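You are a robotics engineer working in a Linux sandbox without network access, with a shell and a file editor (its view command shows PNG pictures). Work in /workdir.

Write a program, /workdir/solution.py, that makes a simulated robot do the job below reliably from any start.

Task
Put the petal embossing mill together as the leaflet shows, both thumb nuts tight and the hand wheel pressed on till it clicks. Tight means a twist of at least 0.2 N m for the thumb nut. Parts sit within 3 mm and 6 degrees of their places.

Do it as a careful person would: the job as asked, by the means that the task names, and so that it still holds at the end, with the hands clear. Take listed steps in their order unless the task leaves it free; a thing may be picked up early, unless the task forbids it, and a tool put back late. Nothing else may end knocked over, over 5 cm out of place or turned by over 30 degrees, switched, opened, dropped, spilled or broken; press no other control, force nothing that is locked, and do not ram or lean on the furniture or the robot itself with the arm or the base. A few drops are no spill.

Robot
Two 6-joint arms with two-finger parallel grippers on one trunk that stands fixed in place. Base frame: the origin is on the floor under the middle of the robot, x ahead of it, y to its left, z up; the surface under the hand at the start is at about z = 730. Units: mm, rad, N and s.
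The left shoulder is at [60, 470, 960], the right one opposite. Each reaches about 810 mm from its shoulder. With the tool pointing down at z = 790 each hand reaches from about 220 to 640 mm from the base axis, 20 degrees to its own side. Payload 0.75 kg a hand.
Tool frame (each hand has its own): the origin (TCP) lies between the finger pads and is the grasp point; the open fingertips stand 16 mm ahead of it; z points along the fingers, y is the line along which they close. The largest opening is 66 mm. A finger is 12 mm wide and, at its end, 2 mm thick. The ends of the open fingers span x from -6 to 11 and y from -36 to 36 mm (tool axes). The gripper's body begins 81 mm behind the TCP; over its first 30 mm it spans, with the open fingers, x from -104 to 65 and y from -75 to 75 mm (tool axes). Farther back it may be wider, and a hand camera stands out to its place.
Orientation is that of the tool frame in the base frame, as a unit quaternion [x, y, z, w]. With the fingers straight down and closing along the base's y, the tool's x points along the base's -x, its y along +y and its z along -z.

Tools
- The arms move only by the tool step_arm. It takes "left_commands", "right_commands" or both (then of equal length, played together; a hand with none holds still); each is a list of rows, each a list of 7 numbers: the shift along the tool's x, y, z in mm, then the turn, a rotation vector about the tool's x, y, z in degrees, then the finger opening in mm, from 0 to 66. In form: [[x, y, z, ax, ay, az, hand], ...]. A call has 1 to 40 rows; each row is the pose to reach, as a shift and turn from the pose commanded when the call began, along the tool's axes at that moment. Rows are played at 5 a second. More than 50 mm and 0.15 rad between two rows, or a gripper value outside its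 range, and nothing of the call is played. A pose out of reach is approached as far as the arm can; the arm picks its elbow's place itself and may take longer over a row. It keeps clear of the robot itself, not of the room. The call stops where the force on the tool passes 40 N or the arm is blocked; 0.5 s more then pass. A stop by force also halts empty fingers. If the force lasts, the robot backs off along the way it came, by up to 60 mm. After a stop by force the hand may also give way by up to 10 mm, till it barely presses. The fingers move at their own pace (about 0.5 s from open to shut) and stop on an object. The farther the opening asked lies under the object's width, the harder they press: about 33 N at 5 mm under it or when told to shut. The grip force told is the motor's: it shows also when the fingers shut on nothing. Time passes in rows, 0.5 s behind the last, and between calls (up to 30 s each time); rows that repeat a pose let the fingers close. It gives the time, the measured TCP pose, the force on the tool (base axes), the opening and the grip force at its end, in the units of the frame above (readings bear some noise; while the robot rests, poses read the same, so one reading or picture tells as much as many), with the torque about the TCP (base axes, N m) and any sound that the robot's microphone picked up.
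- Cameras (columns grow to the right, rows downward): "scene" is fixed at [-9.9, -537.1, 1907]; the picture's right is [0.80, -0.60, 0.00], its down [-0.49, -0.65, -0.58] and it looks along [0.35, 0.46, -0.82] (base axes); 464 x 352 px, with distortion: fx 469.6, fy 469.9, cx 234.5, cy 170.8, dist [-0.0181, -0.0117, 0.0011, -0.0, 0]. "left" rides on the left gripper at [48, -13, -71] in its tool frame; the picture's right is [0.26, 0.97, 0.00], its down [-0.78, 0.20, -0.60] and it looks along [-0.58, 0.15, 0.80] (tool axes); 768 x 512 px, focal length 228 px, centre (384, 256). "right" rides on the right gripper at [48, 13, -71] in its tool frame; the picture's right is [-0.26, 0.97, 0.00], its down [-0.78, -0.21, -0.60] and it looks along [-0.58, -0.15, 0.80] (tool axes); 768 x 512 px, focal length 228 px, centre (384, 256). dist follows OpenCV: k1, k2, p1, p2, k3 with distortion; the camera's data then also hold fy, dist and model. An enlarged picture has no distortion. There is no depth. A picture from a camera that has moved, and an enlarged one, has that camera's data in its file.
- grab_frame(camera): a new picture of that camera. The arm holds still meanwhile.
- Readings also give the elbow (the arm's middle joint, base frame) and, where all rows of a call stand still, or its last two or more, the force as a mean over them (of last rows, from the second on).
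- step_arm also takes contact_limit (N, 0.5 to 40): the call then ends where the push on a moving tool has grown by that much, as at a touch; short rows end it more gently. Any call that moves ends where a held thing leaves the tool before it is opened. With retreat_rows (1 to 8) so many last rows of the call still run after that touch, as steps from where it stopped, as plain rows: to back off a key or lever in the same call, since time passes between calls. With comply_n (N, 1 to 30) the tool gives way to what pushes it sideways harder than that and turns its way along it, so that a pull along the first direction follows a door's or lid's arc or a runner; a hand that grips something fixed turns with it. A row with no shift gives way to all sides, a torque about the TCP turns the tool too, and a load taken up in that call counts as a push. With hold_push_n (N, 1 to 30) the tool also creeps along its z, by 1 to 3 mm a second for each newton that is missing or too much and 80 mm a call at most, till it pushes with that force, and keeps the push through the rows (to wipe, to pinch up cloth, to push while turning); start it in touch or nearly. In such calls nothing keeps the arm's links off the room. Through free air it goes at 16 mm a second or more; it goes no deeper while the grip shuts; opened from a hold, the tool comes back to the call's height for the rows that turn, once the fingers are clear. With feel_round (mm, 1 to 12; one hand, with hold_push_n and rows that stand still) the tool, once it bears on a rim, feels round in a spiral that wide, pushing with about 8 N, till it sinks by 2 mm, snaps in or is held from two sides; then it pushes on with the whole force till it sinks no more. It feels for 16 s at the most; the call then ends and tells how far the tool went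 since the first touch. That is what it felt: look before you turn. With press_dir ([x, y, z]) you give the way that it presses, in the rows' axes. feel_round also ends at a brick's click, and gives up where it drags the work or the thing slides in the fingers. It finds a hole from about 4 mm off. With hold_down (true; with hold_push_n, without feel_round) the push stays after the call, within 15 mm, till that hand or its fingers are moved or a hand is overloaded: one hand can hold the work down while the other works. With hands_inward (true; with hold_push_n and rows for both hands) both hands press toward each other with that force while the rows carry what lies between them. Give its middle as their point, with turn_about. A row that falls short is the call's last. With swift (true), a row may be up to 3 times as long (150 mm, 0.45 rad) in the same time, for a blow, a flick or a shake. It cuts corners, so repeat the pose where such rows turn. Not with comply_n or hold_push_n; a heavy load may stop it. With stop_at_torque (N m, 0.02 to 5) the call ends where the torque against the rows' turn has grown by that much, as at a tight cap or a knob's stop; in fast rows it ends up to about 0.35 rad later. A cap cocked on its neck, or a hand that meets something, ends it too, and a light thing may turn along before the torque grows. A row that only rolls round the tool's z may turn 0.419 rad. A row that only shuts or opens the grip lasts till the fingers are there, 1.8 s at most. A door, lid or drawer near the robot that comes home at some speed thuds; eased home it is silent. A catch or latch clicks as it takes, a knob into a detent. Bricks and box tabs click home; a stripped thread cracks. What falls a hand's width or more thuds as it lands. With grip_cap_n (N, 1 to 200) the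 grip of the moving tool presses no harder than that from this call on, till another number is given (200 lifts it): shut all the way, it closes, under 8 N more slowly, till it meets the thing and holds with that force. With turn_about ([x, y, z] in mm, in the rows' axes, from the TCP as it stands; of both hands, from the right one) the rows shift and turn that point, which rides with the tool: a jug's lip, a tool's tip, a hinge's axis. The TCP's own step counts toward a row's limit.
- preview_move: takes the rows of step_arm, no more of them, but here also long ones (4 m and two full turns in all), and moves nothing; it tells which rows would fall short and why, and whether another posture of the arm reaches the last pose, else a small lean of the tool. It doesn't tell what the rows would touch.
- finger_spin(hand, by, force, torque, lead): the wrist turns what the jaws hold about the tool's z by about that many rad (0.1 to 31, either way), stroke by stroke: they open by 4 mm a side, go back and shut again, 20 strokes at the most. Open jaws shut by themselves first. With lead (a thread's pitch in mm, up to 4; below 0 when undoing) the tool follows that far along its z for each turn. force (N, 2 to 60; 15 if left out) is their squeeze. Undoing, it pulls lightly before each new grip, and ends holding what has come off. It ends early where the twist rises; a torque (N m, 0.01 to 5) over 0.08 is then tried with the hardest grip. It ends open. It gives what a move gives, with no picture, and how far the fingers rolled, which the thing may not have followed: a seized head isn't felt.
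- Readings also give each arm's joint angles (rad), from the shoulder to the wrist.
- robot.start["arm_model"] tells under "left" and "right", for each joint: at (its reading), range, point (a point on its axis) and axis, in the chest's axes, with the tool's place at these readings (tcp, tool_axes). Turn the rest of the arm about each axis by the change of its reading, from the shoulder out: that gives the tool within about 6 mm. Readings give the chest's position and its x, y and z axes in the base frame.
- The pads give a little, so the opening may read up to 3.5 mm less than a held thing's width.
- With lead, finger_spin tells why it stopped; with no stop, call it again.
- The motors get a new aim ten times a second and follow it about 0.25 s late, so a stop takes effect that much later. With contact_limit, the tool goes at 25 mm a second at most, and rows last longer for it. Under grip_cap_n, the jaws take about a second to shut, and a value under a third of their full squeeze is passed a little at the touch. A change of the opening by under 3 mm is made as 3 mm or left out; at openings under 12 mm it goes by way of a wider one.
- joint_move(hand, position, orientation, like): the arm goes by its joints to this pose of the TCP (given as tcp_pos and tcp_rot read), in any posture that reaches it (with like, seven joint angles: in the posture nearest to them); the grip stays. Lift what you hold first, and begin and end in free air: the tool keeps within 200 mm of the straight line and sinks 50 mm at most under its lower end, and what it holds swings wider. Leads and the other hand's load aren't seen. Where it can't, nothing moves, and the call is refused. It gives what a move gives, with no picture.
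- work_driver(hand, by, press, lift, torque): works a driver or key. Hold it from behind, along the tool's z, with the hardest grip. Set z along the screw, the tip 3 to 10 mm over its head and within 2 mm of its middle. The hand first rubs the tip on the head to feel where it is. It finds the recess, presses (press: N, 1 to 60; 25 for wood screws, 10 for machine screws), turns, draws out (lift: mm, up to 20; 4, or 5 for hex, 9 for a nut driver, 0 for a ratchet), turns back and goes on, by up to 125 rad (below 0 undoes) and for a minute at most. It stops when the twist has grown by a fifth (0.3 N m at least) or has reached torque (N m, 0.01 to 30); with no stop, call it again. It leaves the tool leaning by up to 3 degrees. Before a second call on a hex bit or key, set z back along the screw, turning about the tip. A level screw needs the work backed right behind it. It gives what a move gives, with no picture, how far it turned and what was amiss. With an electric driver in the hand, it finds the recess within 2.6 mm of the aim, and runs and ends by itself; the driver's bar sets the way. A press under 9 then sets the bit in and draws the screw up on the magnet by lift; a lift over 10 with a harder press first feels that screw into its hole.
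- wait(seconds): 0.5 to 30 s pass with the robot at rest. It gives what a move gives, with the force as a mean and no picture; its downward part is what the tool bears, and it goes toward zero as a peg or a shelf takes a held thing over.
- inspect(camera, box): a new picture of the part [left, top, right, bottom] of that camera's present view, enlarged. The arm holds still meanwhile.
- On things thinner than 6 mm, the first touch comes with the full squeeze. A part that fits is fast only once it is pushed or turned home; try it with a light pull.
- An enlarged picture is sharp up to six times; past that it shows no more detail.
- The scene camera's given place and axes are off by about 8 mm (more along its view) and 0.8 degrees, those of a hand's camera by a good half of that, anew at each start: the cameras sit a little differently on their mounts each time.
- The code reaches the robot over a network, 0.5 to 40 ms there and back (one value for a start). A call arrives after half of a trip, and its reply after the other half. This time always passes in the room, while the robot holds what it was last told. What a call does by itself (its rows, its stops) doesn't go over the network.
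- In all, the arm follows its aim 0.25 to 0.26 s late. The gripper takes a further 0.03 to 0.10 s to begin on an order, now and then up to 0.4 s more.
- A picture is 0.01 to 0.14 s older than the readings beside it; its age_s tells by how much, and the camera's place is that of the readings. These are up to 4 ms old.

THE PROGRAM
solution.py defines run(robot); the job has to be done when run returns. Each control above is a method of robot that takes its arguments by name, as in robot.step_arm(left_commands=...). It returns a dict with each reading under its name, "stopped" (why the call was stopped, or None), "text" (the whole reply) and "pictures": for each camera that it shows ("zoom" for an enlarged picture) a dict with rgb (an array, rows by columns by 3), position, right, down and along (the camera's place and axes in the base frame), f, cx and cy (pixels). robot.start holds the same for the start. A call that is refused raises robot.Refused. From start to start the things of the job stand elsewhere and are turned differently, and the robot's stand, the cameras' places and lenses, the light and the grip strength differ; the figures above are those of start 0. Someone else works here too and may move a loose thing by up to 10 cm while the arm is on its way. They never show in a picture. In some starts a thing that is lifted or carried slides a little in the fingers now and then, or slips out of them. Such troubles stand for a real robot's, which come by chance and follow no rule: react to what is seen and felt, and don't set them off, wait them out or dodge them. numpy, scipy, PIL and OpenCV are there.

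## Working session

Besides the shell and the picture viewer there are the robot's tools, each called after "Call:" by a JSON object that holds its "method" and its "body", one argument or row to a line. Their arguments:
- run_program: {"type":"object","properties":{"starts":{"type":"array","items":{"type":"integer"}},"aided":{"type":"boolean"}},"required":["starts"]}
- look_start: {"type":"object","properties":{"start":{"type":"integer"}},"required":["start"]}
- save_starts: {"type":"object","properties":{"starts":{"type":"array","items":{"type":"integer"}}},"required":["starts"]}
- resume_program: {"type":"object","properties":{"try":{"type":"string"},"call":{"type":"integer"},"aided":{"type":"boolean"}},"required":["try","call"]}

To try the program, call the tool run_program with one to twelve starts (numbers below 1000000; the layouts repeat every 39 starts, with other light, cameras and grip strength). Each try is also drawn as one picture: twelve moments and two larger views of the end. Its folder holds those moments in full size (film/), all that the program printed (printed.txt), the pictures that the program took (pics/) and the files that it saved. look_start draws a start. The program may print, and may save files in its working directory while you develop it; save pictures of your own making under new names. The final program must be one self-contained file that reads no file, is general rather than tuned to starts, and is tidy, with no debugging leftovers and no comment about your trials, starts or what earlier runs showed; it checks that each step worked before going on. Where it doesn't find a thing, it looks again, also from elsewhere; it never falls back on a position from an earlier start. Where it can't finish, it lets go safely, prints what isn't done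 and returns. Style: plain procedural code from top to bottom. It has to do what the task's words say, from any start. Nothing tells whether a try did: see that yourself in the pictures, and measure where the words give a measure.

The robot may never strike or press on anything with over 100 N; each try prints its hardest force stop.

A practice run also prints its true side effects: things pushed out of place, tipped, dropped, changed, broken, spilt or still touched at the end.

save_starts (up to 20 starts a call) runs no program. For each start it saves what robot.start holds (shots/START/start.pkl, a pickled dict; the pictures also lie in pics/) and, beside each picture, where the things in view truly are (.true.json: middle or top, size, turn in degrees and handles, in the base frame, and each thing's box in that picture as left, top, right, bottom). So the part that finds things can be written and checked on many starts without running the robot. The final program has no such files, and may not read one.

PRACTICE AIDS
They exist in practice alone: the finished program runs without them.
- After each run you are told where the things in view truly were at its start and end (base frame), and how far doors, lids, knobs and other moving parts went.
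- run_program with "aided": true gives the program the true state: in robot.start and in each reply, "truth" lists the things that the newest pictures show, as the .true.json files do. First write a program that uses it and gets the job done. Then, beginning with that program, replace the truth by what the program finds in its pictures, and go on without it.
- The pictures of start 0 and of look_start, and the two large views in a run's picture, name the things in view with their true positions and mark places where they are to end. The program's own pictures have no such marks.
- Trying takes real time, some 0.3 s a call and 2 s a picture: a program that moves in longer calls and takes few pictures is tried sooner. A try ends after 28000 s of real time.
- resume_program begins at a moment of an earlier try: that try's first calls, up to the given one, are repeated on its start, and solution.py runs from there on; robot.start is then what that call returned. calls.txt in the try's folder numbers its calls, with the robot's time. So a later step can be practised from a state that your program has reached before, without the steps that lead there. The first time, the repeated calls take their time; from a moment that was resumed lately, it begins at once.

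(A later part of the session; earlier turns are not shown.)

```bash
cd /workdir; ls; wc -l src/*; cat build.sh; cat src/a_geom.py src/b_models.py
```

```text
__pycache__
build.sh
dev
pics
runs
shots
solution.py
src
start0
   152 src/a_geom.py
   252 src/b_models.py
   184 src/c_vision.py
   298 src/d_motion.py
   401 src/e_world.py
   174 src/f_plan.py
   302 src/g_steps.py
    97 src/h_finish.py
    54 src/y_debug.py
    40 src/z_exp10.py
    26 src/z_exp11.py
    45 src/z_exp12.py
    38 src/z_exp4.py
    41 src/z_exp5.py
    39 src/z_exp6.py
    65 src/z_exp7.py
    45 src/z_exp8.py
    26 src/z_exp9.py
    23 src/z_test1.py
    21 src/z_test2.py
  2323 total
#!/bin/bash
# usage: build.sh z_file
cd /workdir/src; cat [a-h]_*.py y_debug.py $1 > ../solution.py; python -m py_compile ../solution.py && wc -l ../solution.py
"""Assembles the petal embossing mill with two arms, guided by the hand cameras.

Every part has an edge model that is fitted to the pictures. The frame serves as the
calibration target for the arms, a grasp search finds a way from where a part lies to
its seat, and the last millimetres are steered by seeing part and frame in one picture.
Mill coordinates: origin on the board under the rollers, x away from the feed socket,
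y along the rollers away from the hand wheel. Units: mm, rad, N.
"""
from types import SimpleNamespace as Record

import cv2
import numpy as np
from scipy.spatial import ConvexHull
from scipy.spatial.transform import Rotation

DEG = np.pi / 180
X, Y, Z = np.eye(3)


class Trouble(Exception):
    """A step did not go as planned."""


# ---------------------------------------------------------------- poses

def unit(v):
    return np.asarray(v, float) / np.linalg.norm(v, axis=-1, keepdims=True)


def turn(v):
    """Rotation matrices from rotation vectors."""
    v = np.asarray(v, float)
    return Rotation.from_rotvec(v.reshape(-1, 3)).as_matrix().reshape(v.shape + (3,))


def rotvec(R):
    return Rotation.from_matrix(R[..., :3, :3].reshape(-1, 3, 3)).as_rotvec().reshape(R.shape[:-2] + (3,))


def pose(R=np.eye(3), p=np.zeros(3)):
    T = np.zeros(np.broadcast_shapes(np.shape(R)[:-2], np.shape(p)[:-1]) + (4, 4))
    T[..., :3, :3], T[..., :3, 3], T[..., 3, 3] = R, p, 1
    return T


def shift(p):
    return pose(p=p)


def spin(v):
    return pose(turn(v))


def inv(T):
    R = T[..., :3, :3].swapaxes(-1, -2)
    return pose(R, -(R @ T[..., :3, 3:])[..., 0])


def carry(T, points):
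    return np.asarray(points, float) @ T[..., :3, :3].swapaxes(-1, -2) + T[..., None, :3, 3]


def nudge(T, d, centre):
    """T turned by d[3:] about a centre and shifted by d[:3]."""
    R = turn(d[3:])
    return pose(R, centre - R @ centre + d[:3]) @ T


def gap(A, B):
    """The shift and turn that lead from pose A to pose B, in the axes they are given in."""
    return np.r_[B[:3, 3] - A[:3, 3], rotvec(B[:3, :3] @ A[:3, :3].T)]


def between(A, B, s):
    d, s = gap(A, B), np.asarray(s, float)[..., None]
    return pose(turn(s * d[3:]) @ A[:3, :3], A[:3, 3] + s * d[:3])


def arc(T, centre, angle):
    """Poses that take T round an upright axis through centre, at most six degrees apart."""
    return shift(centre) @ spin(np.outer(np.linspace(0, angle, int(abs(angle) / (6 * DEG)) + 2), Z)) @ shift(-centre) @ T


def align(a, b):
    """The shortest turn from direction a to direction b."""
    c = np.cross(a, b)
    return turn(c / (np.linalg.norm(c) + 1e-12) * np.arctan2(np.linalg.norm(c), a @ b))


def pointing(yaw, tilt=0.0, roll=0.0):
    """Tool axes with the fingers down, leaning by tilt toward the compass direction yaw."""
    return turn(np.multiply.outer(yaw, Z)) @ turn(np.multiply.outer(np.pi - tilt, Y)) @ turn(np.multiply.outer(roll, Z))


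# ---------------------------------------------------------------- arm kinematics

SIDE = {'left': 1, 'right': -1}
UPPER, FORE, HAND, KINK = 305.9, 300.0, 199.7, 0.1974
LIMIT_LOW = np.array([-3.03, -1.79, 0.3, -3.03, 0.04, -3.04])
LIMIT_HIGH = np.array([3.03, 1.215, 3.08, 3.03, 2.18, 3.04])
JOINT_LOW = LIMIT_LOW + [0.1, 0.1, 0.22, 0.1, 0.15, 0.1]
JOINT_HIGH = LIMIT_HIGH - [0.1, 0.03, 0.1, 0.1, 0.08, 0.1]
CAMERA_MOUNT = {'left': pose(turn(np.array([-31.16, -23.98, 72.4]) * DEG), [48.0, -12.6, -70.8]),
                'right': pose(turn(np.array([-25.69, -33.39, 100.79]) * DEG), [48.0, 12.9, -70.6])}


def shoulder(h):
    return np.array([60.0, 470.0 * SIDE[h], 960.0])


def links(h, q):
    """Joint axes, elbow, wrist and tool pose for joint angles q."""
    s, q = SIDE[h], np.moveaxis(np.asarray(q, float), -1, 0)[..., None]
    waist = turn(-s * q[0] * Z)
    upper = waist @ turn((q[1] + KINK) * Y)
    fore = upper @ turn((q[2] - KINK) * Y) @ turn(-s * q[3] * Z)
    tool = fore @ turn(q[4] * Y) @ turn(-s * q[5] * Z)
    elbow = shoulder(h) + UPPER * upper[..., 2]
    wrist = elbow + FORE * fore[..., 2]
    axes = np.stack([-s * waist[..., 2], waist[..., 1], waist[..., 1], -s * fore[..., 2], fore[..., 1], -s * tool[..., 2]], -2)
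    return axes, elbow, wrist, pose(tool, wrist + HAND * tool[..., 2])


def forward(h, q):
    return links(h, q)[3]


def lever_arms(h, q):
    """How the tool's position changes with each joint."""
    axes, elbow, wrist, T = links(h, q)
    return np.cross(axes, T[:3, 3] - np.array([shoulder(h), shoulder(h), elbow, elbow, wrist, wrist])).T


def backward(h, T):
    """Joint angles for tool poses; out of reach, the elbow comes out straight."""
    s = SIDE[h]
    w = T[..., :3, 3] - HAND * T[..., :3, 2] - shoulder(h)
    bend = np.arccos(np.clip(((w * w).sum(-1) - UPPER ** 2 - FORE ** 2) / (2 * UPPER * FORE), -1, 1))
    azimuth = np.arctan2(w[..., 1], w[..., 0])
    lean = np.arctan2(np.hypot(w[..., 0], w[..., 1]), w[..., 2]) - np.arctan2(FORE * np.sin(bend), UPPER + FORE * np.cos(bend))
    M = turn(np.multiply.outer(-lean - bend, Y)) @ turn(np.multiply.outer(-azimuth, Z)) @ T[..., :3, :3]
    return np.stack([-s * azimuth, lean - KINK, bend + KINK, -s * np.arctan2(M[..., 1, 2], M[..., 0, 2]),
                     np.arccos(np.clip(M[..., 2, 2], -1, 1)), -s * np.arctan2(M[..., 2, 1], -M[..., 2, 0])], -1)


def weight_torques(h, q, load=0.0):
    """Torques (N m) that the arm's weight and a load (kg) put on the joints."""
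    axes, elbow, wrist, T = links(h, q)
    base = shoulder(h) + 0 * elbow
    pivots = np.stack([base, base, elbow, elbow, wrist, wrist], -2)
    masses = [(0.8, (base + elbow) / 2, 2), (0.9, (elbow + wrist) / 2, 3), (1.0, wrist + 80 * T[..., :3, 2], 6), (load, T[..., :3, 3], 6)]
    return sum(-0.00981 * m * np.cross(axes, at[..., None, :] - pivots)[..., 2] * (np.arange(6) < n) for m, at, n in masses)


# ---------------------------------------------------------------- shapes, built from convex pieces

def box(x0, x1, y0, y1, z0, z1):
    return np.array([[x, y, z] for x in (x0, x1) for y in (y0, y1) for z in (z0, z1)], float)


def ring(r, z, n=32, x=0.0, y=0.0):
    a = np.arange(n) * 2 * np.pi / n
    return np.c_[x + r * np.cos(a), y + r * np.sin(a), np.full(n, float(z))]


def lathe(profile, n=32, x=0.0, y=0.0):
    return np.vstack([ring(r, z, n, x, y) for r, z in profile])


def prism(outline, axis, a, b):
    return np.vstack([np.insert(np.array(outline, float), axis, v, axis=1) for v in (a, b)])


def along_y(points):
    return points[:, [0, 2, 1]]


def distance(model, points):
    """How far points lie outside a shape; below zero inside it."""
    return np.maximum.reduceat(points @ model.planes[:, :3].T + model.planes[:, 3], model.first, axis=1).min(1)


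def solid(pieces):
    planes = [np.unique(ConvexHull(P).equations.round(5), axis=0) for P in pieces]
    corners = np.vstack(pieces)
    low, high = corners.min(0), corners.max(0)
    return Record(pieces=pieces, planes=np.vstack(planes), first=np.cumsum([0] + [len(p) for p in planes[:-1]]),
                  corners=corners, low=low, high=high, centre=(low + high) / 2,
                  radius=np.linalg.norm(corners - (low + high) / 2, axis=1).max())


def shape(pieces, holes=(), step=1.5):
    """A solid with samples along its edges. Shallow edges count only where they form the outline."""
    model, rows = solid(pieces), []
    for P in pieces:
        hull = ConvexHull(P)
        for i, neighbours in enumerate(hull.neighbors):
            for corner, j in enumerate(neighbours):
                n1, n2 = hull.equations[i, :3], hull.equations[j, :3]
                a, b = P[np.delete(hull.simplices[i], corner)]
                length = np.linalg.norm(b - a)
                if j > i and n1 @ n2 < 0.9999 and length > 0.3:
                    n = max(1, round(length / step))
                    rest = np.r_[(b - a) / length, n1, n2, n1 @ n2 > np.cos(20 * DEG), length / n]
                    rows.append(np.c_[a + np.outer((np.arange(n) + 0.5) / n, b - a), np.tile(rest, (n, 1))])
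    E = np.vstack(rows)
    u, v = E[:, 6:9], np.cross(E[:, 3:6], E[:, 6:9])
    inside = sum(distance(model, E[:, :3] + 0.12 * (np.cos(a) * u + np.sin(a) * v)) < 0
                 for a in (np.arange(24) + 0.5) * np.pi / 12)
    E = E[(inside < 23) & ((inside != 12) | (E[:, 12] > 0))]
    for rim, normal in holes:
        chord = rim - np.roll(rim, 1, 0)
        rest = np.tile(np.r_[normal, normal, 0], (len(rim), 1))
        E = np.vstack([E, np.c_[rim - chord / 2, unit(chord), rest, np.linalg.norm(chord, axis=1)]])
    model.at, model.tangent, model.n1, model.n2 = E[:, :3], E[:, 3:6], E[:, 6:9], E[:, 9:12]
    model.shallow, model.length = E[:, 12] > 0, E[:, 13]
    model.skin = model.at[np.unique(np.round(model.at / 6), axis=0, return_index=True)[1]]
    return model


CHEEK_Y, STUD_X, CHEEK_TOP, BRIDGE_TOP, THREAD_TOP, STUD_TOP = 62.1, 19.0, 116.1, 124.1, 130.0, 135.0


def frame_shape():
    arc = np.arange(0, 91, 15) * DEG
    corner = np.array([[np.cos(u) * np.cos(v), np.sin(u) * np.cos(v), np.sin(v)] for u in arc[::6] for v in arc])
    pieces = [np.vstack([[-14, 0, 7.85] + s * ([61.4, 73.4, 5.25] + 2.6 * corner) for s in box(-1, 1, -1, 1, -1, 1)])]
    for s in (1, -1):
        y0, y1 = s * (CHEEK_Y - 6), s * (CHEEK_Y + 6)
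        pieces.append(box(-28, 28, y0, y1, 15.7, 52.9))
        for u in (1, -1):
            pieces.append(box(u * 5.4, u * 28, y0, y1, 52.9, 64.4))
            pieces.append(np.vstack([box(u * 10.05, u * 28, y0, y1, 64.4, 113),
                                     box(u * 12, u * 28, y0 + s * 1.45, y1 - s * 1.45, CHEEK_TOP, CHEEK_TOP)]))
        pieces.append(lathe([(2.9, CHEEK_TOP), (2.9, STUD_TOP - 0.8), (2.1, STUD_TOP)], 24, s * STUD_X, s * CHEEK_Y))
        wall = np.array([[0, 15.7], [0, 59.9], [-0.2, 59.9], [-4.06, 57.7], [-4.06, 15.7]])
        pieces.append(prism((wall + [8.35, 0]) * [s, 1] - [56.2, 0], 1, -14.45, 14.45))
        pieces.append(prism((wall + [14.45, 0]) * [s, 1], 0, -64.55, -47.85))
    return shape(pieces, step=2)


def block_shape(height, notch=None):
    pieces = [prism([[s * 9.55, 0], [s * 9.55, height], [s * 6.4, height], [s * 6.4, 1.4], [s * 7.6, 0]], 0, u * 9.55, u * 14.1)
              for s in (1, -1) for u in (1, -1)]
    pieces.append(prism([[u * x, z] for u in (1, -1) for x, z in ((8.3, 0), (9.55, 1.4), (9.55, notch or height))], 1, -9.55, 9.55))
    if notch:
        pieces += [prism([[u * 9.55, notch], [u * 5.38, notch], [u * 5.38, height - 1.6], [u * 6.8, height], [u * 9.55, height]],
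                         1, -9.55, 9.55) for u in (1, -1)]
    return shape(pieces, step=1)


def roller_shape(radius, bevel, collar, long_end=None):
    pieces = [lathe([(radius - bevel, -35), (radius, -35 + bevel), (radius, 35 - bevel), (radius - bevel, 35)], 36)]
    for s, end in ((1, 73), (-1, long_end or 73)):
        pieces.append(lathe([(8, s * 35), (8, s * (collar - 0.5)), (7.5, s * collar)], 24))
        pieces.append(lathe([(5, s * collar), (5, s * (end - 1)), (4, s * end)], 24))
    if long_end:
        pieces.append(lathe([(7, -74), (7, -77)], 24))
    return shape([along_y(P) for P in pieces], step=2)


def nut_shape():
    return shape([lathe([(12.8, 5), (13.27, 5.45), (13.27, 14.55), (12.8, 15)]), lathe([(7, 0), (7, 5)])],
                 [(ring(3.33, 15, 24), Z), (ring(3.33, 0, 24), -Z)], step=1)


def wheel_shape():
    return shape([along_y(lathe([(24.6, -31.3), (27.6, -28.8), (27.6, -17.9), (25.6, -15.9)], 48)),
                  along_y(lathe([(11, -15.9), (11, -0.8), (10.2, 0)]))], [(along_y(ring(6.8, 0, 24)), Y)])


def feed_shape():
    return shape([box(-25, 25, -29, 29, 30.7, 34.9), box(-4.15, 4.15, -10, 10, 0, 30.7)]
                 + [box(-25, 25, s * 26.75, s * 29, 34.9, 44) for s in (1, -1)])


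def bridge_shape():
    return shape([box(-28, 28, -76, 76, 0, 8)],
                 [(ring(4, z, 24, s * STUD_X, s * CHEEK_Y), n) for s in (1, -1) for z, n in ((8, Z), (0, -Z))], step=2)


# ---------------------------------------------------------------- the gripper, in tool axes

PAD = np.array([3.5, 0, 9.0])
FINGER = [np.array([[-0.7, 0, 14.1], [9.3, 0, 14.4], [-0.7, 1.6, 14.1], [9.3, 1.6, 14.4],
                    [-20, 5.4, -40], [19.9, 5.4, -40], [-20, 25.8, -40], [19.9, 25.8, -40]]),
          box(-21, 31, 5.4, 27, -81, -40)]
BODY = [box(-22, 32, -75, 75, -112, -81), box(36, 67, -30, 30, -92, -62), box(-108, -58, -24, 24, -135, -94),
        box(-60, 36, -30, 30, -200, -108)]


def finger_shape(opening, pieces=1):
    return shape([(P + [0, opening / 2 - 0.1, 0]) * [1, s, 1] for s in (1, -1) for P in FINGER[:pieces]], step=1.2)


def gripper(opening, body_pieces):
    return solid([(P + [0, opening / 2, 0]) * [1, s, 1] for s in (1, -1) for P in FINGER] + BODY[:body_pieces])


def surface(corners, step):
    """Points spread over a piece whose eight corners are given as two rectangles."""
    counts = [int(np.ceil(np.abs(corners[k::2 * k] - corners[::2 * k]).max() / step)) + 1 for k in (4, 2, 1)]
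    grid = np.stack(np.meshgrid(*[np.linspace(0, 1, n) for n in counts]), -1).reshape(-1, 3)
    grid = grid[((grid == 0) | (grid == 1)).any(1)]
    weights = np.prod([np.where(box(0, 1, 0, 1, 0, 1)[:, k], grid[:, k:k + 1], 1 - grid[:, k:k + 1]) for k in range(3)], 0)
    return weights @ corners


def finger_slice(z0, z1):
    ends = [FINGER[0][:4] + (FINGER[0][4:] - FINGER[0][:4]) * (14.2 - z) / 54.2 for z in (z0, z1)]
    return np.vstack(ends)


FINGER_SKIN = np.vstack([surface(finger_slice(15.5, -8), 4), surface(finger_slice(-13, -40), 9), surface(FINGER[1], 14)])
BODY_SKIN = np.vstack([surface(P, 21) for P in BODY])


def hand_skin(opening):
    """Points on the hand, and the room that each of them should have to spare."""
    finger = FINGER_SKIN + [0, opening / 2, 0]
    points = np.vstack([finger, finger * [1, -1, 1], BODY_SKIN])
    return points, np.interp(points[:, 2], [-85, -40, 0], [7, 2.5, 0])


# ---------------------------------------------------------------- the parts

def turns_about(axis, n):
    return spin(np.outer(np.arange(n) * 2 * np.pi / n, axis))


def grasps(model, pinches):
    """Tool poses in the part's axes for pinches (point, closing axis, width, cost), from all sides."""
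    poses, widths, costs = [], [], []
    for point, axis, width, cost in pinches:
        for way in (axis, -axis):
            across = np.roll(axis, 1)
            G = pose(np.c_[np.cross(way, across), way, across], point) @ turns_about(Y, 48) @ shift(-PAD)
            points, spare = hand_skin(width + 5)
            room = (distance(model, carry(G, points).reshape(-1, 3)).reshape(len(G), -1) - spare).min(1)
            G = G[room > 1]
            poses.append(G)
            widths += [width] * len(G)
            costs += [cost] * len(G)
    return np.concatenate(poses), np.array(widths), np.array(costs, float)


def resting(model, downs):
    """Poses in which the part lies on the plane z = 0, one for each face nearest to the given directions."""
    faces = ConvexHull(model.corners).equations
    chosen = [faces[np.argmax(faces[:, :3] @ unit(d))] for d in downs]
    poses = [pose(align(f[:3] + 1e-7 * X, -Z), [0, 0, -f[3]]) for f in chosen]
    return np.array([shift(-carry(T, [model.centre])[0] * [1, 1, 0]) @ T for T in poses])


def kind(name, model, colours, same, downs, pinches, entry, gate, axis=0 * X, steady=1, way=-Z, lifted=0.0, mass=0.03,
         twin=None, crisp=1.0, snap=0.0):
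    """What is known of a part: its looks, the turns that leave it the same, how it lies and how it is held.

    It goes into its seat along way: entry mm before the seat it is still clear of the mill, and from gate mm
    on it must be in line. A round part has an axis. So many of its rests are steady enough to lay it down in.
    On its holder it lies lifted mm high. Turned end over end about the point twin, it looks almost the same.
    crisp tells how well its edges show. Its last snap mm go only under a firm push.
    """
    G, widths, costs = grasps(model, pinches)
    return Record(name=name, model=model, colours=colours, same=same, rests=resting(model, downs), grasps=G, widths=widths,
                  costs=costs, entry=entry, gate=gate, axis=axis, steady=steady, way=way, lifted=lifted, mass=mass, crisp=crisp,
                  snap=snap, twins=[] if twin is None else [nudge(np.eye(4), np.r_[0, 0, 0, np.pi * X], np.array(twin))])


def part_kinds():
    half = turns_about(Z, 2)
    round_y = turns_about(Y, 24)
    roller_pinches = [([0, y, 0], X, 33.2, abs(y) / 12) for y in (0, -12, 12)]
    sides = [-Z, Y, X, Z]
    kinds = [
        kind('rubber roller', roller_shape(16.7, 1, 55, 92), ('dark', 'pale'), round_y, [-Z], roller_pinches, 66, 17, Y,
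             lifted=7, mass=0.15, twin=[0, 0, 0]),
        kind('bearing block', block_shape(33, 22.4), ('pale',), half, sides,
             [([0, 0, 16], Y, 19.1, 0), ([0, 0, 17], X, 28.2, 0.6), ([0, 0, 25], X, 28.2, 0.7), ([0, 7, 16.5], Z, 33, 1.5),
              ([0, -7, 16.5], Z, 33, 1.5)], 50, 53, steady=3, twin=[0, 0, 16.5]),
        kind('brass roller', roller_shape(16.4, 0.3, 51.7), ('gold', 'pale'), np.concatenate([round_y, half[1] @ round_y]),
             [-Z], roller_pinches, 30, 15, Y, lifted=7, mass=0.3),
        kind('pressure block', block_shape(16), ('red',), half, sides,
             [([0, 0, 11.5], Y, 19.1, 0), ([0, 0, 10], X, 28.2, 0.6), ([0, 0, 8], Y, 19.1, 0.8), ([0, 0, 8], Z, 16, 1)],
             17, 20, steady=3, twin=[0, 0, 8]),
        kind('bridge plate', bridge_shape(), ('pale',), half, [-Z],
             [([0, y, 4.5], X, 56, abs(y) / 15) for y in (0, -15, 15)] + [([0, 0, 7.5], X, 56, 2)], 19, 23, lifted=10, mass=0.15),
        kind('thumb nut', nut_shape(), ('gold',), turns_about(Z, 24), [-Z, Z, X], [([0, 0, 10.5], Y, 26.4, 0)], 6, 9, Z,
             steady=3, mass=0.05, crisp=0.8),
        kind('hand wheel', wheel_shape(), ('dark',), round_y, [-Y, -Z, Y - 0.9 * Z],
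             [([0, -23.6, 0], X, 54.4, 0)], 17, 20, Y, way=Y, lifted=7, mass=0.08, crisp=0.78, snap=2.0),
        kind('feed table', feed_shape(), ('pale',), half, [-Z, X - 0.7 * Z, Y - 0.7 * Z, Z],
             [([x, 0, 37.5], Y, 58, abs(x) / 20) for x in (0, -10)] + [([0, 0, 34.5], X, 50, 0.8)], 20, 24, mass=0.08)]
    return {k.name: k for k in kinds}


SEATS = [('rubber roller', [0, 0, 57.9]),
         ('bearing block', [0, CHEEK_Y, 66.4]), ('bearing block', [0, -CHEEK_Y, 66.4]),
         ('brass roller', [0, 0, 93.8]),
         ('pressure block', [0, CHEEK_Y, 99.4]), ('pressure block', [0, -CHEEK_Y, 99.4]),
         ('bridge plate', [0, 0, CHEEK_TOP]),
         ('thumb nut', [STUD_X, CHEEK_Y, THREAD_TOP]), ('thumb nut', [-STUD_X, -CHEEK_Y, THREAD_TOP]),
         ('hand wheel', [0, -76, 57.9]),
         ('feed table', [-56.2, 0, 40.0])]
```

```bash
cd /workdir; cat src/c_vision.py src/d_motion.py
```

```text
# ---------------------------------------------------------------- fitting shapes to pictures

def view(picture, camera):
    smooth = cv2.GaussianBlur(np.sqrt(picture['rgb'].astype(np.float32) + 8) * 16, (0, 0), 0.8)
    return Record(rgb=picture['rgb'], smooth=smooth, size=np.array(smooth.shape[1::-1]), f=picture['f'],
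                  c=np.array([picture['cx'], picture['cy']]) - 0.5, camera=camera, eye=camera[:3, 3], maps={})


def project(V, points):
    x = (points - V.eye) @ V.camera[:3, :3]
    return V.f * x[:, :2] / np.maximum(x[:, 2:], 1) + V.c, x


def on_plane(V, pixels, z):
    """Where the rays through pixels meet a level plane."""
    rays = np.c_[(np.reshape(pixels, (-1, 2)) - V.c) / V.f, np.ones(np.size(pixels) // 2)] @ V.camera[:3, :3].T
    return V.eye + rays * (z - V.eye[2]) / np.minimum(rays[:, 2:], -1e-3)


def hidden(model, T, eye, points, grow):
    """Which points a shape hides from the eye."""
    eye, points = carry(inv(T), [eye])[0], carry(inv(T), points)
    rays = unit(points - eye)
    near = np.flatnonzero(np.linalg.norm(np.cross(rays, model.centre - eye), axis=1) < model.radius + 3)
    normals, offsets = model.planes[:, :3], model.planes[:, 3] - grow
    a, b = points[near] @ normals.T + offsets, normals @ eye + offsets
    t = a / (a - b + 1e-9)
    enter = np.maximum.reduceat(np.where(a > 0, np.where(b > 0, 2, t), 0), model.first, axis=1)
    leave = np.minimum.reduceat(np.where((b > 0) & (a <= 0), t, 1), model.first, axis=1)
    result = np.zeros(len(points), bool)
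    result[near] = (enter < leave).any(1)
    return result


def visible(V, model, T, others, most=1200):
    """The edge samples of a shape that should show in a view. others lists the (shape, pose) that may hide them."""
    to_eye = carry(inv(T), [V.eye])[0] - model.at
    a, b = (to_eye * model.n1).sum(1), (to_eye * model.n2).sum(1)
    points = carry(T, model.at)
    pixels, x = project(V, points)
    i = np.flatnonzero(np.where(model.shallow, a * b < 0, np.maximum(a, b) > 0) & (x[:, 2] > 15)
                       & (pixels > 3).all(1) & (pixels < V.size - 4).all(1))
    i = i[::len(i) // most + 1]
    for other, U, grow in [(model, T, -0.05)] + [(m, U, 0.7) for m, U in others]:
        i = i[~hidden(other, U, V.eye, points[i], grow)]
    return i


def traces(V, model, T, i):
    """Edge samples in space and in the picture, with their normals and lengths there."""
    points = carry(T, model.at[i])
    pixels, x = project(V, points)
    along = project(V, points + 0.1 * model.tangent[i] @ T[:3, :3].T)[0] - pixels
    length = np.linalg.norm(along, axis=1) + 1e-9
    return points, x, pixels, along[:, ::-1] * [-1, 1] / length[:, None], 10 * length * model.length[i]


def edges_across(V, pixels, normals, reach):
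    """Offsets and strengths of the picture's edges along each normal."""
    s = np.arange(-reach - 1, reach + 2)
    grids = [(pixels + k * normals[:, ::-1] * [1, -1])[:, None] + s[:, None] * normals[:, None] for k in (-1.5, 0, 1.5)]
    profile = sum(cv2.remap(V.smooth, g.astype(np.float32), None, cv2.INTER_LINEAR, borderMode=cv2.BORDER_REPLICATE) for g in grids) / 3
    slope = np.linalg.norm(profile[:, 2:] - profile[:, :-2], axis=2) / 2
    before, here, after = slope[:, :-2], slope[:, 1:-1], slope[:, 2:]
    peak = (here >= before) & (here > after)
    where = s[2:-2] + np.where(peak, 0.5 * (before - after) / np.minimum(before - 2 * here + after, -1e-6), 0)
    return where, peak * here ** 2 / (here ** 2 + 16) * np.clip(here - 1, 0, 1)


def belief(T, shifts, turns, axes=np.eye(3)):
    """A pose with its uncertainty: mm and degrees along the given axes."""
    weights = [axes * np.broadcast_to(sd, 3) ** -2.0 @ axes.T for sd in (np.array(shifts, float), np.array(turns) * DEG)]
    return Record(T=T, weight=np.block([[weights[0], np.zeros((3, 3))], [np.zeros((3, 3)), weights[1]]]))


def refine(views, model, T, prior, others, widths=(6, 4, 2.5, 1.5, 1.2)):
    """Pull a shape's edges onto those of the pictures. The score is the share of edges found;
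    the evidence also grows with their number.
    """
    for width in widths:
        centre, rows = carry(T, [model.centre])[0], []
        for V in views:
            i = visible(V, model, T, others)
            if len(i) > 5:
                points, x, pixels, n, length = traces(V, model, T, i)
                g = (V.f / x[:, 2:] * np.c_[n, -(n * x[:, :2]).sum(1) / x[:, 2]]) @ V.camera[:3, :3].T
                rows.append((np.c_[g, np.cross(points - centre, g)], length, *edges_across(V, pixels, n, int(3 * width + 2))))
        if not rows:
            return Record(T=T, score=0.0, evidence=0.0, weight=prior.weight)
        J, length, where, strength = map(np.concatenate, zip(*rows))
        drift, d = gap(prior.T @ shift(model.centre), T @ shift(model.centre)), np.zeros(6)
        for _ in range(6):
            match = strength * np.exp(-(where - (J @ d)[:, None]) ** 2 / (2 * width ** 2))
            total = match.sum(1)
            k = np.minimum(length, 8) / 8 * total / (total + 0.15) * 0.3 / width ** 2
            weight = J.T @ (k[:, None] * J) + prior.weight
            d = np.linalg.solve(weight, J.T @ (k * (match * where).sum(1) / (total + 1e-9)) - prior.weight @ drift)
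        T = nudge(T, d, centre)
    return Record(T=T, score=match.max(1) @ length / length.sum(), evidence=(match.max(1) - 0.4) @ length, weight=weight)


def edge_maps(V, scale):
    """Edge strength for twelve directions, in a reduced picture."""
    if scale not in V.maps:
        small = cv2.resize(V.smooth, None, fx=1 / scale, fy=1 / scale, interpolation=cv2.INTER_AREA)
        gx, gy = cv2.Sobel(small, -1, 1, 0) / 8, cv2.Sobel(small, -1, 0, 1) / 8
        xx, yy, xy = (gx * gx).sum(2), (gy * gy).sum(2), (gx * gy).sum(2)
        angle, strength = np.arctan2(2 * xy, xx - yy), (xx + yy) / (xx + yy + 25)
        maps = [strength * np.maximum(np.cos(angle - k * np.pi / 6), 0) ** 2 for k in range(12)]
        V.maps[scale] = np.array([np.pad(cv2.GaussianBlur(m, (0, 0), 0.9), 1) for m in maps], np.float32)
    return V.maps[scale]


def sweep(V, model, poses, reach, others, keep=3):
    """Slide each pose over the picture by up to reach mm; gives the poses that match best."""
    found, scale = [], None
    for T in poses:
        i = visible(V, model, T, others, 350)
        if len(i) < 12:
            continue
        points, x, pixels, n, length = traces(V, model, T, i)
        middle = x.mean(0)
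        scale = scale or int(np.clip(round(max(reach, 6) * V.f / middle[2] / 11), 1, 8))
        maps, steps = edge_maps(V, scale), min(int(reach * V.f / middle[2] / scale) + 1, 20)
        s = np.arange(-steps, steps + 1)
        j = np.searchsorted(np.cumsum(length), np.linspace(0, length.sum(), 150, endpoint=False))
        direction = np.round(np.arctan2(n[j, 1], n[j, 0]) * 12 / np.pi).astype(int) % 12
        u, v = np.round((pixels[j] + 0.5) / scale + 0.5).astype(int).T[:, :, None, None]
        votes = maps[direction[:, None, None], np.clip(v + s[:, None], 0, maps.shape[1] - 1),
                     np.clip(u + s, 0, maps.shape[2] - 1)].mean(0)
        for row, column in np.argwhere((votes == cv2.dilate(votes, np.ones((5, 5)))) & (votes > 0.88 * votes.max()))[:3]:
            ray = unit(middle / middle[2] + np.array([s[column], s[row], 0]) * scale / V.f)
            found.append((votes[row, column], shift(V.camera[:3, :3] @ (ray * np.linalg.norm(middle) - middle)) @ T))
    return [T for _, T in sorted(found, key=lambda f: -f[0])[:keep]]


def silhouette(V, shapes, grow=0):
    mask = np.zeros(V.size[::-1], np.uint8)
    for model, T in shapes:
        for P in model.pieces:
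            pixels, x = project(V, carry(T, P))
            if (x[:, 2] > 1).sum() > 2 and x[:, 2].min() > -25:
                cv2.fillConvexPoly(mask, cv2.convexHull(np.clip(pixels, -9000, 9000).round().astype(np.int32)), 1)
    return (cv2.dilate(mask, np.ones((2 * grow + 1,) * 2)) if grow else mask) > 0


def chroma(rgb):
    light = np.log(cv2.GaussianBlur(rgb.astype(np.float32), (0, 0), 0.8) + 6)
    return np.dstack([light[..., 0] - light[..., 1], light[..., 2] - light[..., 1], light.max(2)])


def board_tint(rgb, otherwise):
    tint = chroma(rgb)[::3, ::3]
    purple = (tint[..., 1] > 0.08) & (np.abs(tint[..., 0] - 0.15) < 0.25) & (tint[..., 2] > 4)
    return np.median(tint[purple], 0) if purple.mean() > 0.03 else otherwise


def colours(V):
    """Masks of the colours that matter, judged against the purple of the board."""
    if 'colours' not in V.maps:
        red, blue, light = np.moveaxis(chroma(V.rgb) - board_tint(V.rgb, V.tint), 2, 0)
        grey = (red + 0.2 * blue < -0.075) & (red > -0.3) & (blue < -0.16) & (blue > -0.55)
        gold = (red < 0.45) & ((blue < -1.02) | ((blue < -0.7) & (red < 0)))
        n, glare = cv2.connectedComponents(cv2.dilate((V.rgb.min(2) > 225).astype(np.uint8), np.ones((5, 5))))
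        gold |= (glare > 0) & (np.bincount(glare[gold], minlength=n) > 2 * np.sqrt(np.bincount(glare.ravel(), minlength=n)))[glare]
        V.maps['colours'] = dict(
            teal=red < -0.35, red=(red > 0.45) & (blue > -0.9), gold=gold, pale=grey & (light > -0.45),
            dark=(light < -0.5) & (np.abs(red + 0.05) < 0.2) & (blue > -0.5) & (grey | (light < -0.8)),
            wood=(blue < -0.42) & (red > 0.03) & (red < 0.45) & ~gold, board=(blue > -0.13) & (np.abs(red) < 0.15) & (light > -0.8))
    return V.maps['colours']


def coverage(V, model, T, names, others):
    """How much of a shape's outline has its colours, how much of a rim round it has them too, and how much is in view."""
    whole = silhouette(V, [(model, T)])
    depth = np.linalg.norm(carry(T, [model.centre])[0] - V.eye)
    probes = carry(T, model.centre + 0.9 * (model.skin[::len(model.skin) // 40 + 1] - model.centre))
    clear = ~silhouette(V, [(m, U) for m, U in others if hidden(m, U, V.eye, probes, 0).any()], 2)
    mask = np.any([colours(V)[n] for n in names], 0)
    rim = cv2.dilate(whole.astype(np.uint8), np.ones((2 * int(3 * V.f / depth) + 3,) * 2)).astype(bool) & ~whole & clear
    inside = whole & clear
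    return mask[inside].sum() / (inside.sum() + 1), mask[rim].sum() / (rim.sum() + 1), inside.sum() / (whole.sum() + 1)


# ---------------------------------------------------------------- what the robot knows

W = Record()
TABLE_Z, BOARD_THICKNESS, WIDE_OPEN = 730.0, 9.0, 66.0
STAND = solid([box(-300, 182, -640, 640, 780, 836)] + [lathe([(85, 836), (70, 1000)], 8, 60, 470 * s) for s in (1, -1)])


def camera_pose(h, q, offsets):
    return forward(h, q + offsets[:6]) @ pose(turn(offsets[9:]), offsets[6:9]) @ W.arms[h].mount


def offsets_of(h, state=None):
    """The calibration of an arm: six joint offsets, then the shift and turn of its hand."""
    return (W.state if state is None else state)[:12] if h == 'left' else (W.state if state is None else state)[12:24]


def frame_pose(state=None):
    state = W.state if state is None else state
    return pose(turn(state[27] * Z), state[24:27])


def tool_pose(h, q=None):
    offsets = offsets_of(h)
    return forward(h, (W.arms[h].q if q is None else q) + offsets[:6]) @ pose(turn(offsets[9:]), offsets[6:9])


def joints_for(h, T):
    offsets = offsets_of(h)
    return backward(h, T @ inv(pose(turn(offsets[9:]), offsets[6:9]))) - offsets[:6]


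def in_reach(q):
    return ((q > JOINT_LOW) & (q < JOINT_HIGH)).all(-1)


def seated_shapes():
    return [(t.kind.model, frame_pose() @ t.seat) for t in W.things if t.seat is not None]


def loose_shapes(skip=None):
    return [(t.kind.model, t.T) for t in W.things if t.seat is None and t is not skip and not any(t is a.held for a in W.arms.values())]


def mill_shapes():
    return [(W.frame, frame_pose())] + seated_shapes() if W.frame_known else []


def obstacles(skip=None):
    return W.fixed + W.holders + mill_shapes() + loose_shapes(skip)


def clearance(points, spare, shapes, far=25.0):
    """For each row of points, the least room to the shapes, up to far."""
    room = np.full(len(points), far)
    spare = np.broadcast_to(spare, points.shape[1])
    row_low, row_high = points.min(1), points.max(1)
    for model, T in shapes:
        corners = carry(T, box(*np.c_[model.low, model.high].ravel()))
        low, high = corners.min(0) - far, corners.max(0) + far
        rows = np.flatnonzero(((row_high > low) & (row_low < high)).all(1))
        r, c = np.nonzero(((points[rows] > low) & (points[rows] < high)).all(2))
        for k in range(0, len(r), 20000):
            i, j = rows[r[k:k + 20000]], c[k:k + 20000]
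            np.minimum.at(room, i, distance(model, carry(inv(T), points[i, j])) - spare[j])
    return room


def hand_room(h, q, opening, shapes):
    """The room that hand and forearm have in the postures q. The thin studs are tested against the hand's body."""
    points, spare = hand_skin(opening)
    _, elbow, wrist, _ = links(h, q + offsets_of(h)[:6])
    T = tool_pose(h, q)
    forearm = wrist[:, None] + np.linspace(0, 0.5, 5)[:, None] * (elbow - wrist)[:, None] - 38 * Z
    room = clearance(np.concatenate([carry(T, points), forearm], 1), np.r_[spare, np.full(5, 15)], shapes)
    if any(model is W.frame for model, _ in shapes):
        studs = carry(inv(T) @ frame_pose(), np.array([[s * STUD_X, s * CHEEK_Y, STUD_TOP - 3] for s in (1, -1)]))
        room = np.minimum(room, distance(gripper(opening, 4), studs.reshape(-1, 3)).reshape(-1, 2).min(1) - 6)
    return room


def free_room(h, q, opening, shapes):
    """The room that the hand has together with what it holds."""
    arm = W.arms[h]
    room = hand_room(h, q, opening, shapes)
    if arm.held:
        room = np.minimum(room, clearance(carry(tool_pose(h, q) @ arm.grip, arm.held.kind.model.skin), 0, shapes))
    return room


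# ---------------------------------------------------------------- moving

DROOP = np.array([0, -0.17, -0.04, -1.0, -0.8, 0]) * DEG
FRICTION = np.array([0.11, 0.6, 0.31, 0.15, 0.07, 0.13]) * DEG
FRICTION_BY_LOAD = np.array([0, 0.066, 0, 0, 0, 0]) * DEG
RUN_UP = np.array([0.2, 0.7, 0.5, 0.3, 0.5, 0.3]) * DEG
SOFTNESS = np.array([0.38, 0.15, 0.12, 1.0, 0.57, 4.0]) * DEG


def take_in(reply):
    """Note the readings of a reply. The coarse joint angles are sharpened by the tool's position."""
    for h, arm in W.arms.items():
        q = np.delete(reply[h + '_joint angles'], 2)
        J = lever_arms(h, q)
        arm.q = q + J.T @ np.linalg.solve(J @ J.T + 350 ** 2 * np.eye(3), reply[h + '_tcp_pos'] - forward(h, q)[:3, 3])
        arm.opening, arm.force, arm.torque = reply[h + '_opening'], np.array(reply[h + '_ft_force']), np.array(reply[h + '_wrist_torque'])
    W.heard += str(reply.get('heard') or '')
    W.reply = reply; hear(reply) #D
    return reply


def lead(h, q, way):
    """How far the aim must lie from q for the soft joints to stop there when they come from the given sides."""
    arm = W.arms[h]
    torques = weight_torques(h, q, arm.held.kind.mass if arm.held else 0.0)
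    return DROOP * torques + way * (FRICTION + FRICTION_BY_LOAD * np.abs(torques)) + np.where(way > 0, *arm.trim)


def command(h, aim):
    """Send the joints to an aim. This is the more exact way to move, and it leaves the aim known."""
    T = forward(h, aim)
    try:
        reply = W.robot.joint_move(hand=h, position=T[:3, 3].tolist(), like=np.insert(aim, 2, 0).tolist(),
                                   orientation=Rotation.from_matrix(T[:3, :3]).as_quat().tolist())
    except W.robot.Refused as refusal:
        raise Trouble(f'the {h} arm cannot move so: {refusal}')
    W.arms[h].aim = aim
    return take_in(reply)


def anchor(h):
    """Let the arm rest where it stands."""
    arm = W.arms[h]
    arm.goal = arm.q
    command(h, arm.q + (lead(h, arm.q, np.ones(6)) + lead(h, arm.q, -np.ones(6))) / 2)


def check_stop(h, reply):
    """Any stop is a trouble, but for one at a torque that was asked for. So is a part that has left the fingers."""
    arm = W.arms[h]
    if reply['stopped']:
        log('stopped', reply['stopped'], arm.force, arm.torque, arm.q) #D
        anchor(h)
        if 'torque grew' not in reply['stopped']:
            raise Trouble(f'the {h} arm was stopped: {reply["stopped"]}')
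    if arm.held and arm.opening < arm.width - 6:
        raise Trouble(f'the {arm.held.kind.name} has slipped')


def step(h, q, way, learn=0.0):
    """A short move to the posture q, each joint going the given way. The allowance learns this share of the miss."""
    arm = W.arms[h]
    arm.goal, arm.way = q, way
    check_stop(h, command(h, q + lead(h, q, way)))
    note_drive(h, learn) #D
    J = lever_arms(h, q) * FRICTION ** 0.5
    miss = 0.25 * (q - arm.q) + 0.75 * FRICTION ** 0.5 * (np.linalg.pinv(J) @ lever_arms(h, q) @ (q - arm.q))
    arm.trim = np.clip(arm.trim + learn * np.clip(miss, -0.6 * DEG, 0.6 * DEG) * np.array([way > 0, way < 0]), -0.9 * DEG, 0.9 * DEG)


def drive(h, path, **options):
    """Take the arm through the postures of path, one a row, making up for droop and friction."""
    arm = W.arms[h]
    aims, last, moved = [arm.aim], arm.q, np.zeros(6, bool)
    for q in path:
        going = np.abs(q - last) > 0.02 * DEG
        arm.way, last, moved = np.where(going, np.sign(q - last), arm.way), np.where(going, q, last), moved | going
        aim = np.where(moved, last + lead(h, last, arm.way), arm.aim)
        row = gap(forward(h, aims[-1]), forward(h, aim))
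        n = int(max(np.linalg.norm(row[:3]) / 46, np.linalg.norm(row[3:]) / 0.14)) + 1
        aims += list(np.linspace(aims[-1], aim, n + 1)[1:])
    for k in range(1, len(aims), 40):
        steps = inv(forward(h, arm.aim)) @ forward(h, np.array(aims[k:k + 40]))
        rows = np.c_[steps[:, :3, 3], rotvec(steps) / DEG, np.full(len(steps), arm.fingers)]
        try:
            reply = take_in(W.robot.step_arm(**{h + '_commands': rows.tolist()}, **options))
        except W.robot.Refused as refusal:
            raise Trouble(f'the {h} arm cannot move so: {refusal}')
        arm.aim, arm.goal = aims[k:k + 40][-1], last
        check_stop(h, reply)
        if reply['stopped']:
            break
    return reply


def path_length(h, q):
    T = forward(h, q)
    turns = np.linalg.norm(rotvec(inv(T[:-1]) @ T[1:]), axis=1)
    steps = np.max([np.linalg.norm(np.diff(T[:, :3, 3], axis=0), axis=1), 270 * turns, 200 * np.abs(np.diff(q, axis=0)).max(1)], 0)
    return np.r_[0, np.cumsum(steps)]


def follow(h, q, speed, **options):
    """Go along a finely spaced path at up to speed mm a row, starting and ending gently."""
    s, marks = path_length(h, q), [0.0]
    while marks[-1] < s[-1]:
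        marks.append(marks[-1] + min(speed, 1.2 + 1.5 * marks[-1], 8 + 0.8 * (s[-1] - marks[-1])))
    marks = s[-1] * (1 - np.array(marks[-2::-1] or [0]) / (marks[-1] + 1e-9))
    return drive(h, np.array([np.interp(marks, s, joint) for joint in q.T]).T, **options)


def line(h, A, B, n=15):
    """Postures along a straight line between two tool poses."""
    q = joints_for(h, between(A, B, np.linspace(0, 1, n)))
    if not ((q > LIMIT_LOW) & (q < LIMIT_HIGH))[1:].all() or np.abs(np.diff(q, axis=0)).max() > 0.5:
        raise Trouble(f'the {h} arm cannot reach there')
    return q


def glide(h, T, speed=12, **options):
    return follow(h, line(h, tool_pose(h), T), speed, **options)


def arrive(h, T, way, within):
    """Bring the tool to within so many mm of the line through T along way, with every joint ready to go on along it."""
    if np.linalg.norm(gap(tool_pose(h), T)[:3]) > 16:
        glide(h, shift(-6 * way) @ T)
    q, beyond = line(h, T, shift(8 * way) @ T, 2)
    sides = np.where(beyond >= q, 1, -1)
    for attempt in range(6):
        run_up = q - sides * RUN_UP
        back = np.where(np.abs(run_up - W.arms[h].q) > 0.1 * DEG, np.sign(run_up - W.arms[h].q), -sides)
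        step(h, run_up, back, 0.6 * (attempt > 0))
        step(h, q, sides, 0.6 if attempt > 1 else 0.9)
        miss = gap(tool_pose(h), T)
        log('   arrive', miss[:3], miss[3:] / DEG) #D
        if np.linalg.norm(np.cross(miss[:3], way)) < within * (1 + attempt / 7) and abs(miss[:3] @ way) < 1 + within:
            break


def advance(h, offset):
    """Go on from the last goal by a short offset, steering back to the line. Gives how far the tool then lags behind."""
    arm, along = W.arms[h], unit(offset)
    start = tool_pose(h, arm.goal)
    end, aside = shift(offset) @ start, np.cross(along, np.cross(gap(tool_pose(h), start)[:3], along))
    before, q = line(h, shift(-along) @ end, end, 2)
    way = np.where(np.abs(q - before) > 0.02 * DEG, np.sign(q - before), arm.way)
    steered = joints_for(h, shift(0.7 * np.clip(aside, -1.2, 1.2)) @ end)
    aim = arm.aim + steered - arm.goal + lead(h, q, way) - lead(h, arm.goal, arm.way)
    arm.goal, arm.way = q, way
    check_stop(h, command(h, aim))
    note_drive(h, 0) #D
    log('   advance', offset, 'miss', gap(tool_pose(h), end)[:3], gap(tool_pose(h), end)[3:] / DEG, 'force', arm.force) #D
    return gap(tool_pose(h), end)[:3] @ along


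def bear(h, T, force, motion):
    """Let the tool, held up at T, bear on with a force, every joint ready to go on along motion."""
    arm = W.arms[h]
    arm.goal, beyond = line(h, T, shift(motion) @ T, 2)
    arm.way = np.where(beyond >= arm.goal, 1, -1)
    check_stop(h, command(h, arm.goal + lead(h, arm.goal, arm.way) + SOFTNESS * (force @ lever_arms(h, arm.goal)) / 1000))


def set_fingers(h, opening, **options):
    W.arms[h].fingers = float(np.clip(opening, 0, WIDE_OPEN))
    return drive(h, [W.arms[h].q] * 2, **options)


def route(h, goal):
    """A path to the posture goal that keeps clear of everything known, lifted no higher than need be."""
    start, opening = W.arms[h].q, max(W.arms[h].opening, W.arms[h].fingers)

    def lifted(q, height):
        raised = np.clip(joints_for(h, shift(height * Z) @ tool_pose(h, q)), JOINT_LOW, JOINT_HIGH)
        return raised if np.abs(raised - q).max() < 1.2 else q - [0, height / 500, 0, 0, 0, 0]

    heights = (0, 35, 80, 140, 220)
    ways = [[start, lifted(start, a), lifted((start + goal) / 2, m), lifted(goal, b), goal]
            for a in heights for b in heights for m in {(a + b) / 2, max(a, b) + 70}]
    paths = [np.vstack([np.linspace(p, q, int(np.abs(q - p).max() / 0.03) + 1, endpoint=False) for p, q in zip(w, w[1:])] + [goal])
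             for w in ways]
    shapes = obstacles() + W.leaflet + W.unseen
    ends, best = free_room(h, np.array([start, goal]), opening, shapes), (-np.inf, None)
    for path, s in sorted(((p, path_length(h, p)) for p in paths), key=lambda c: c[1][-1]):
        need = np.minimum(18, np.minimum(ends[0] + 0.15 * s, ends[1] + 0.15 * (s[-1] - s)) - 1.5)
        margin = (free_room(h, path, opening, shapes) - need).min()
        if margin > best[0]:
            best = margin, path
        if margin > 0:
            break
    if best[0] < -5:
        raise Trouble(f'the {h} arm has no free way')
    return best[1]


def home(h):
    return joints_for(h, pose(pointing(0.0, 0.2), [340, 445 * SIDE[h], 1010]))


def travel(h, goal, alone=True):
    """Take the arm to a posture. The other arm gets out of the way first, unless it has work there."""
    other = W.arms[h].other
    if alone and np.abs(W.arms[other].q - home(other)).max() > 0.2:
        follow(other, route(other, home(other)), 40)
    if np.abs(goal - W.arms[h].q).max() > 0.003:
        follow(h, route(h, goal), 30 if W.arms[h].held else 40)
```

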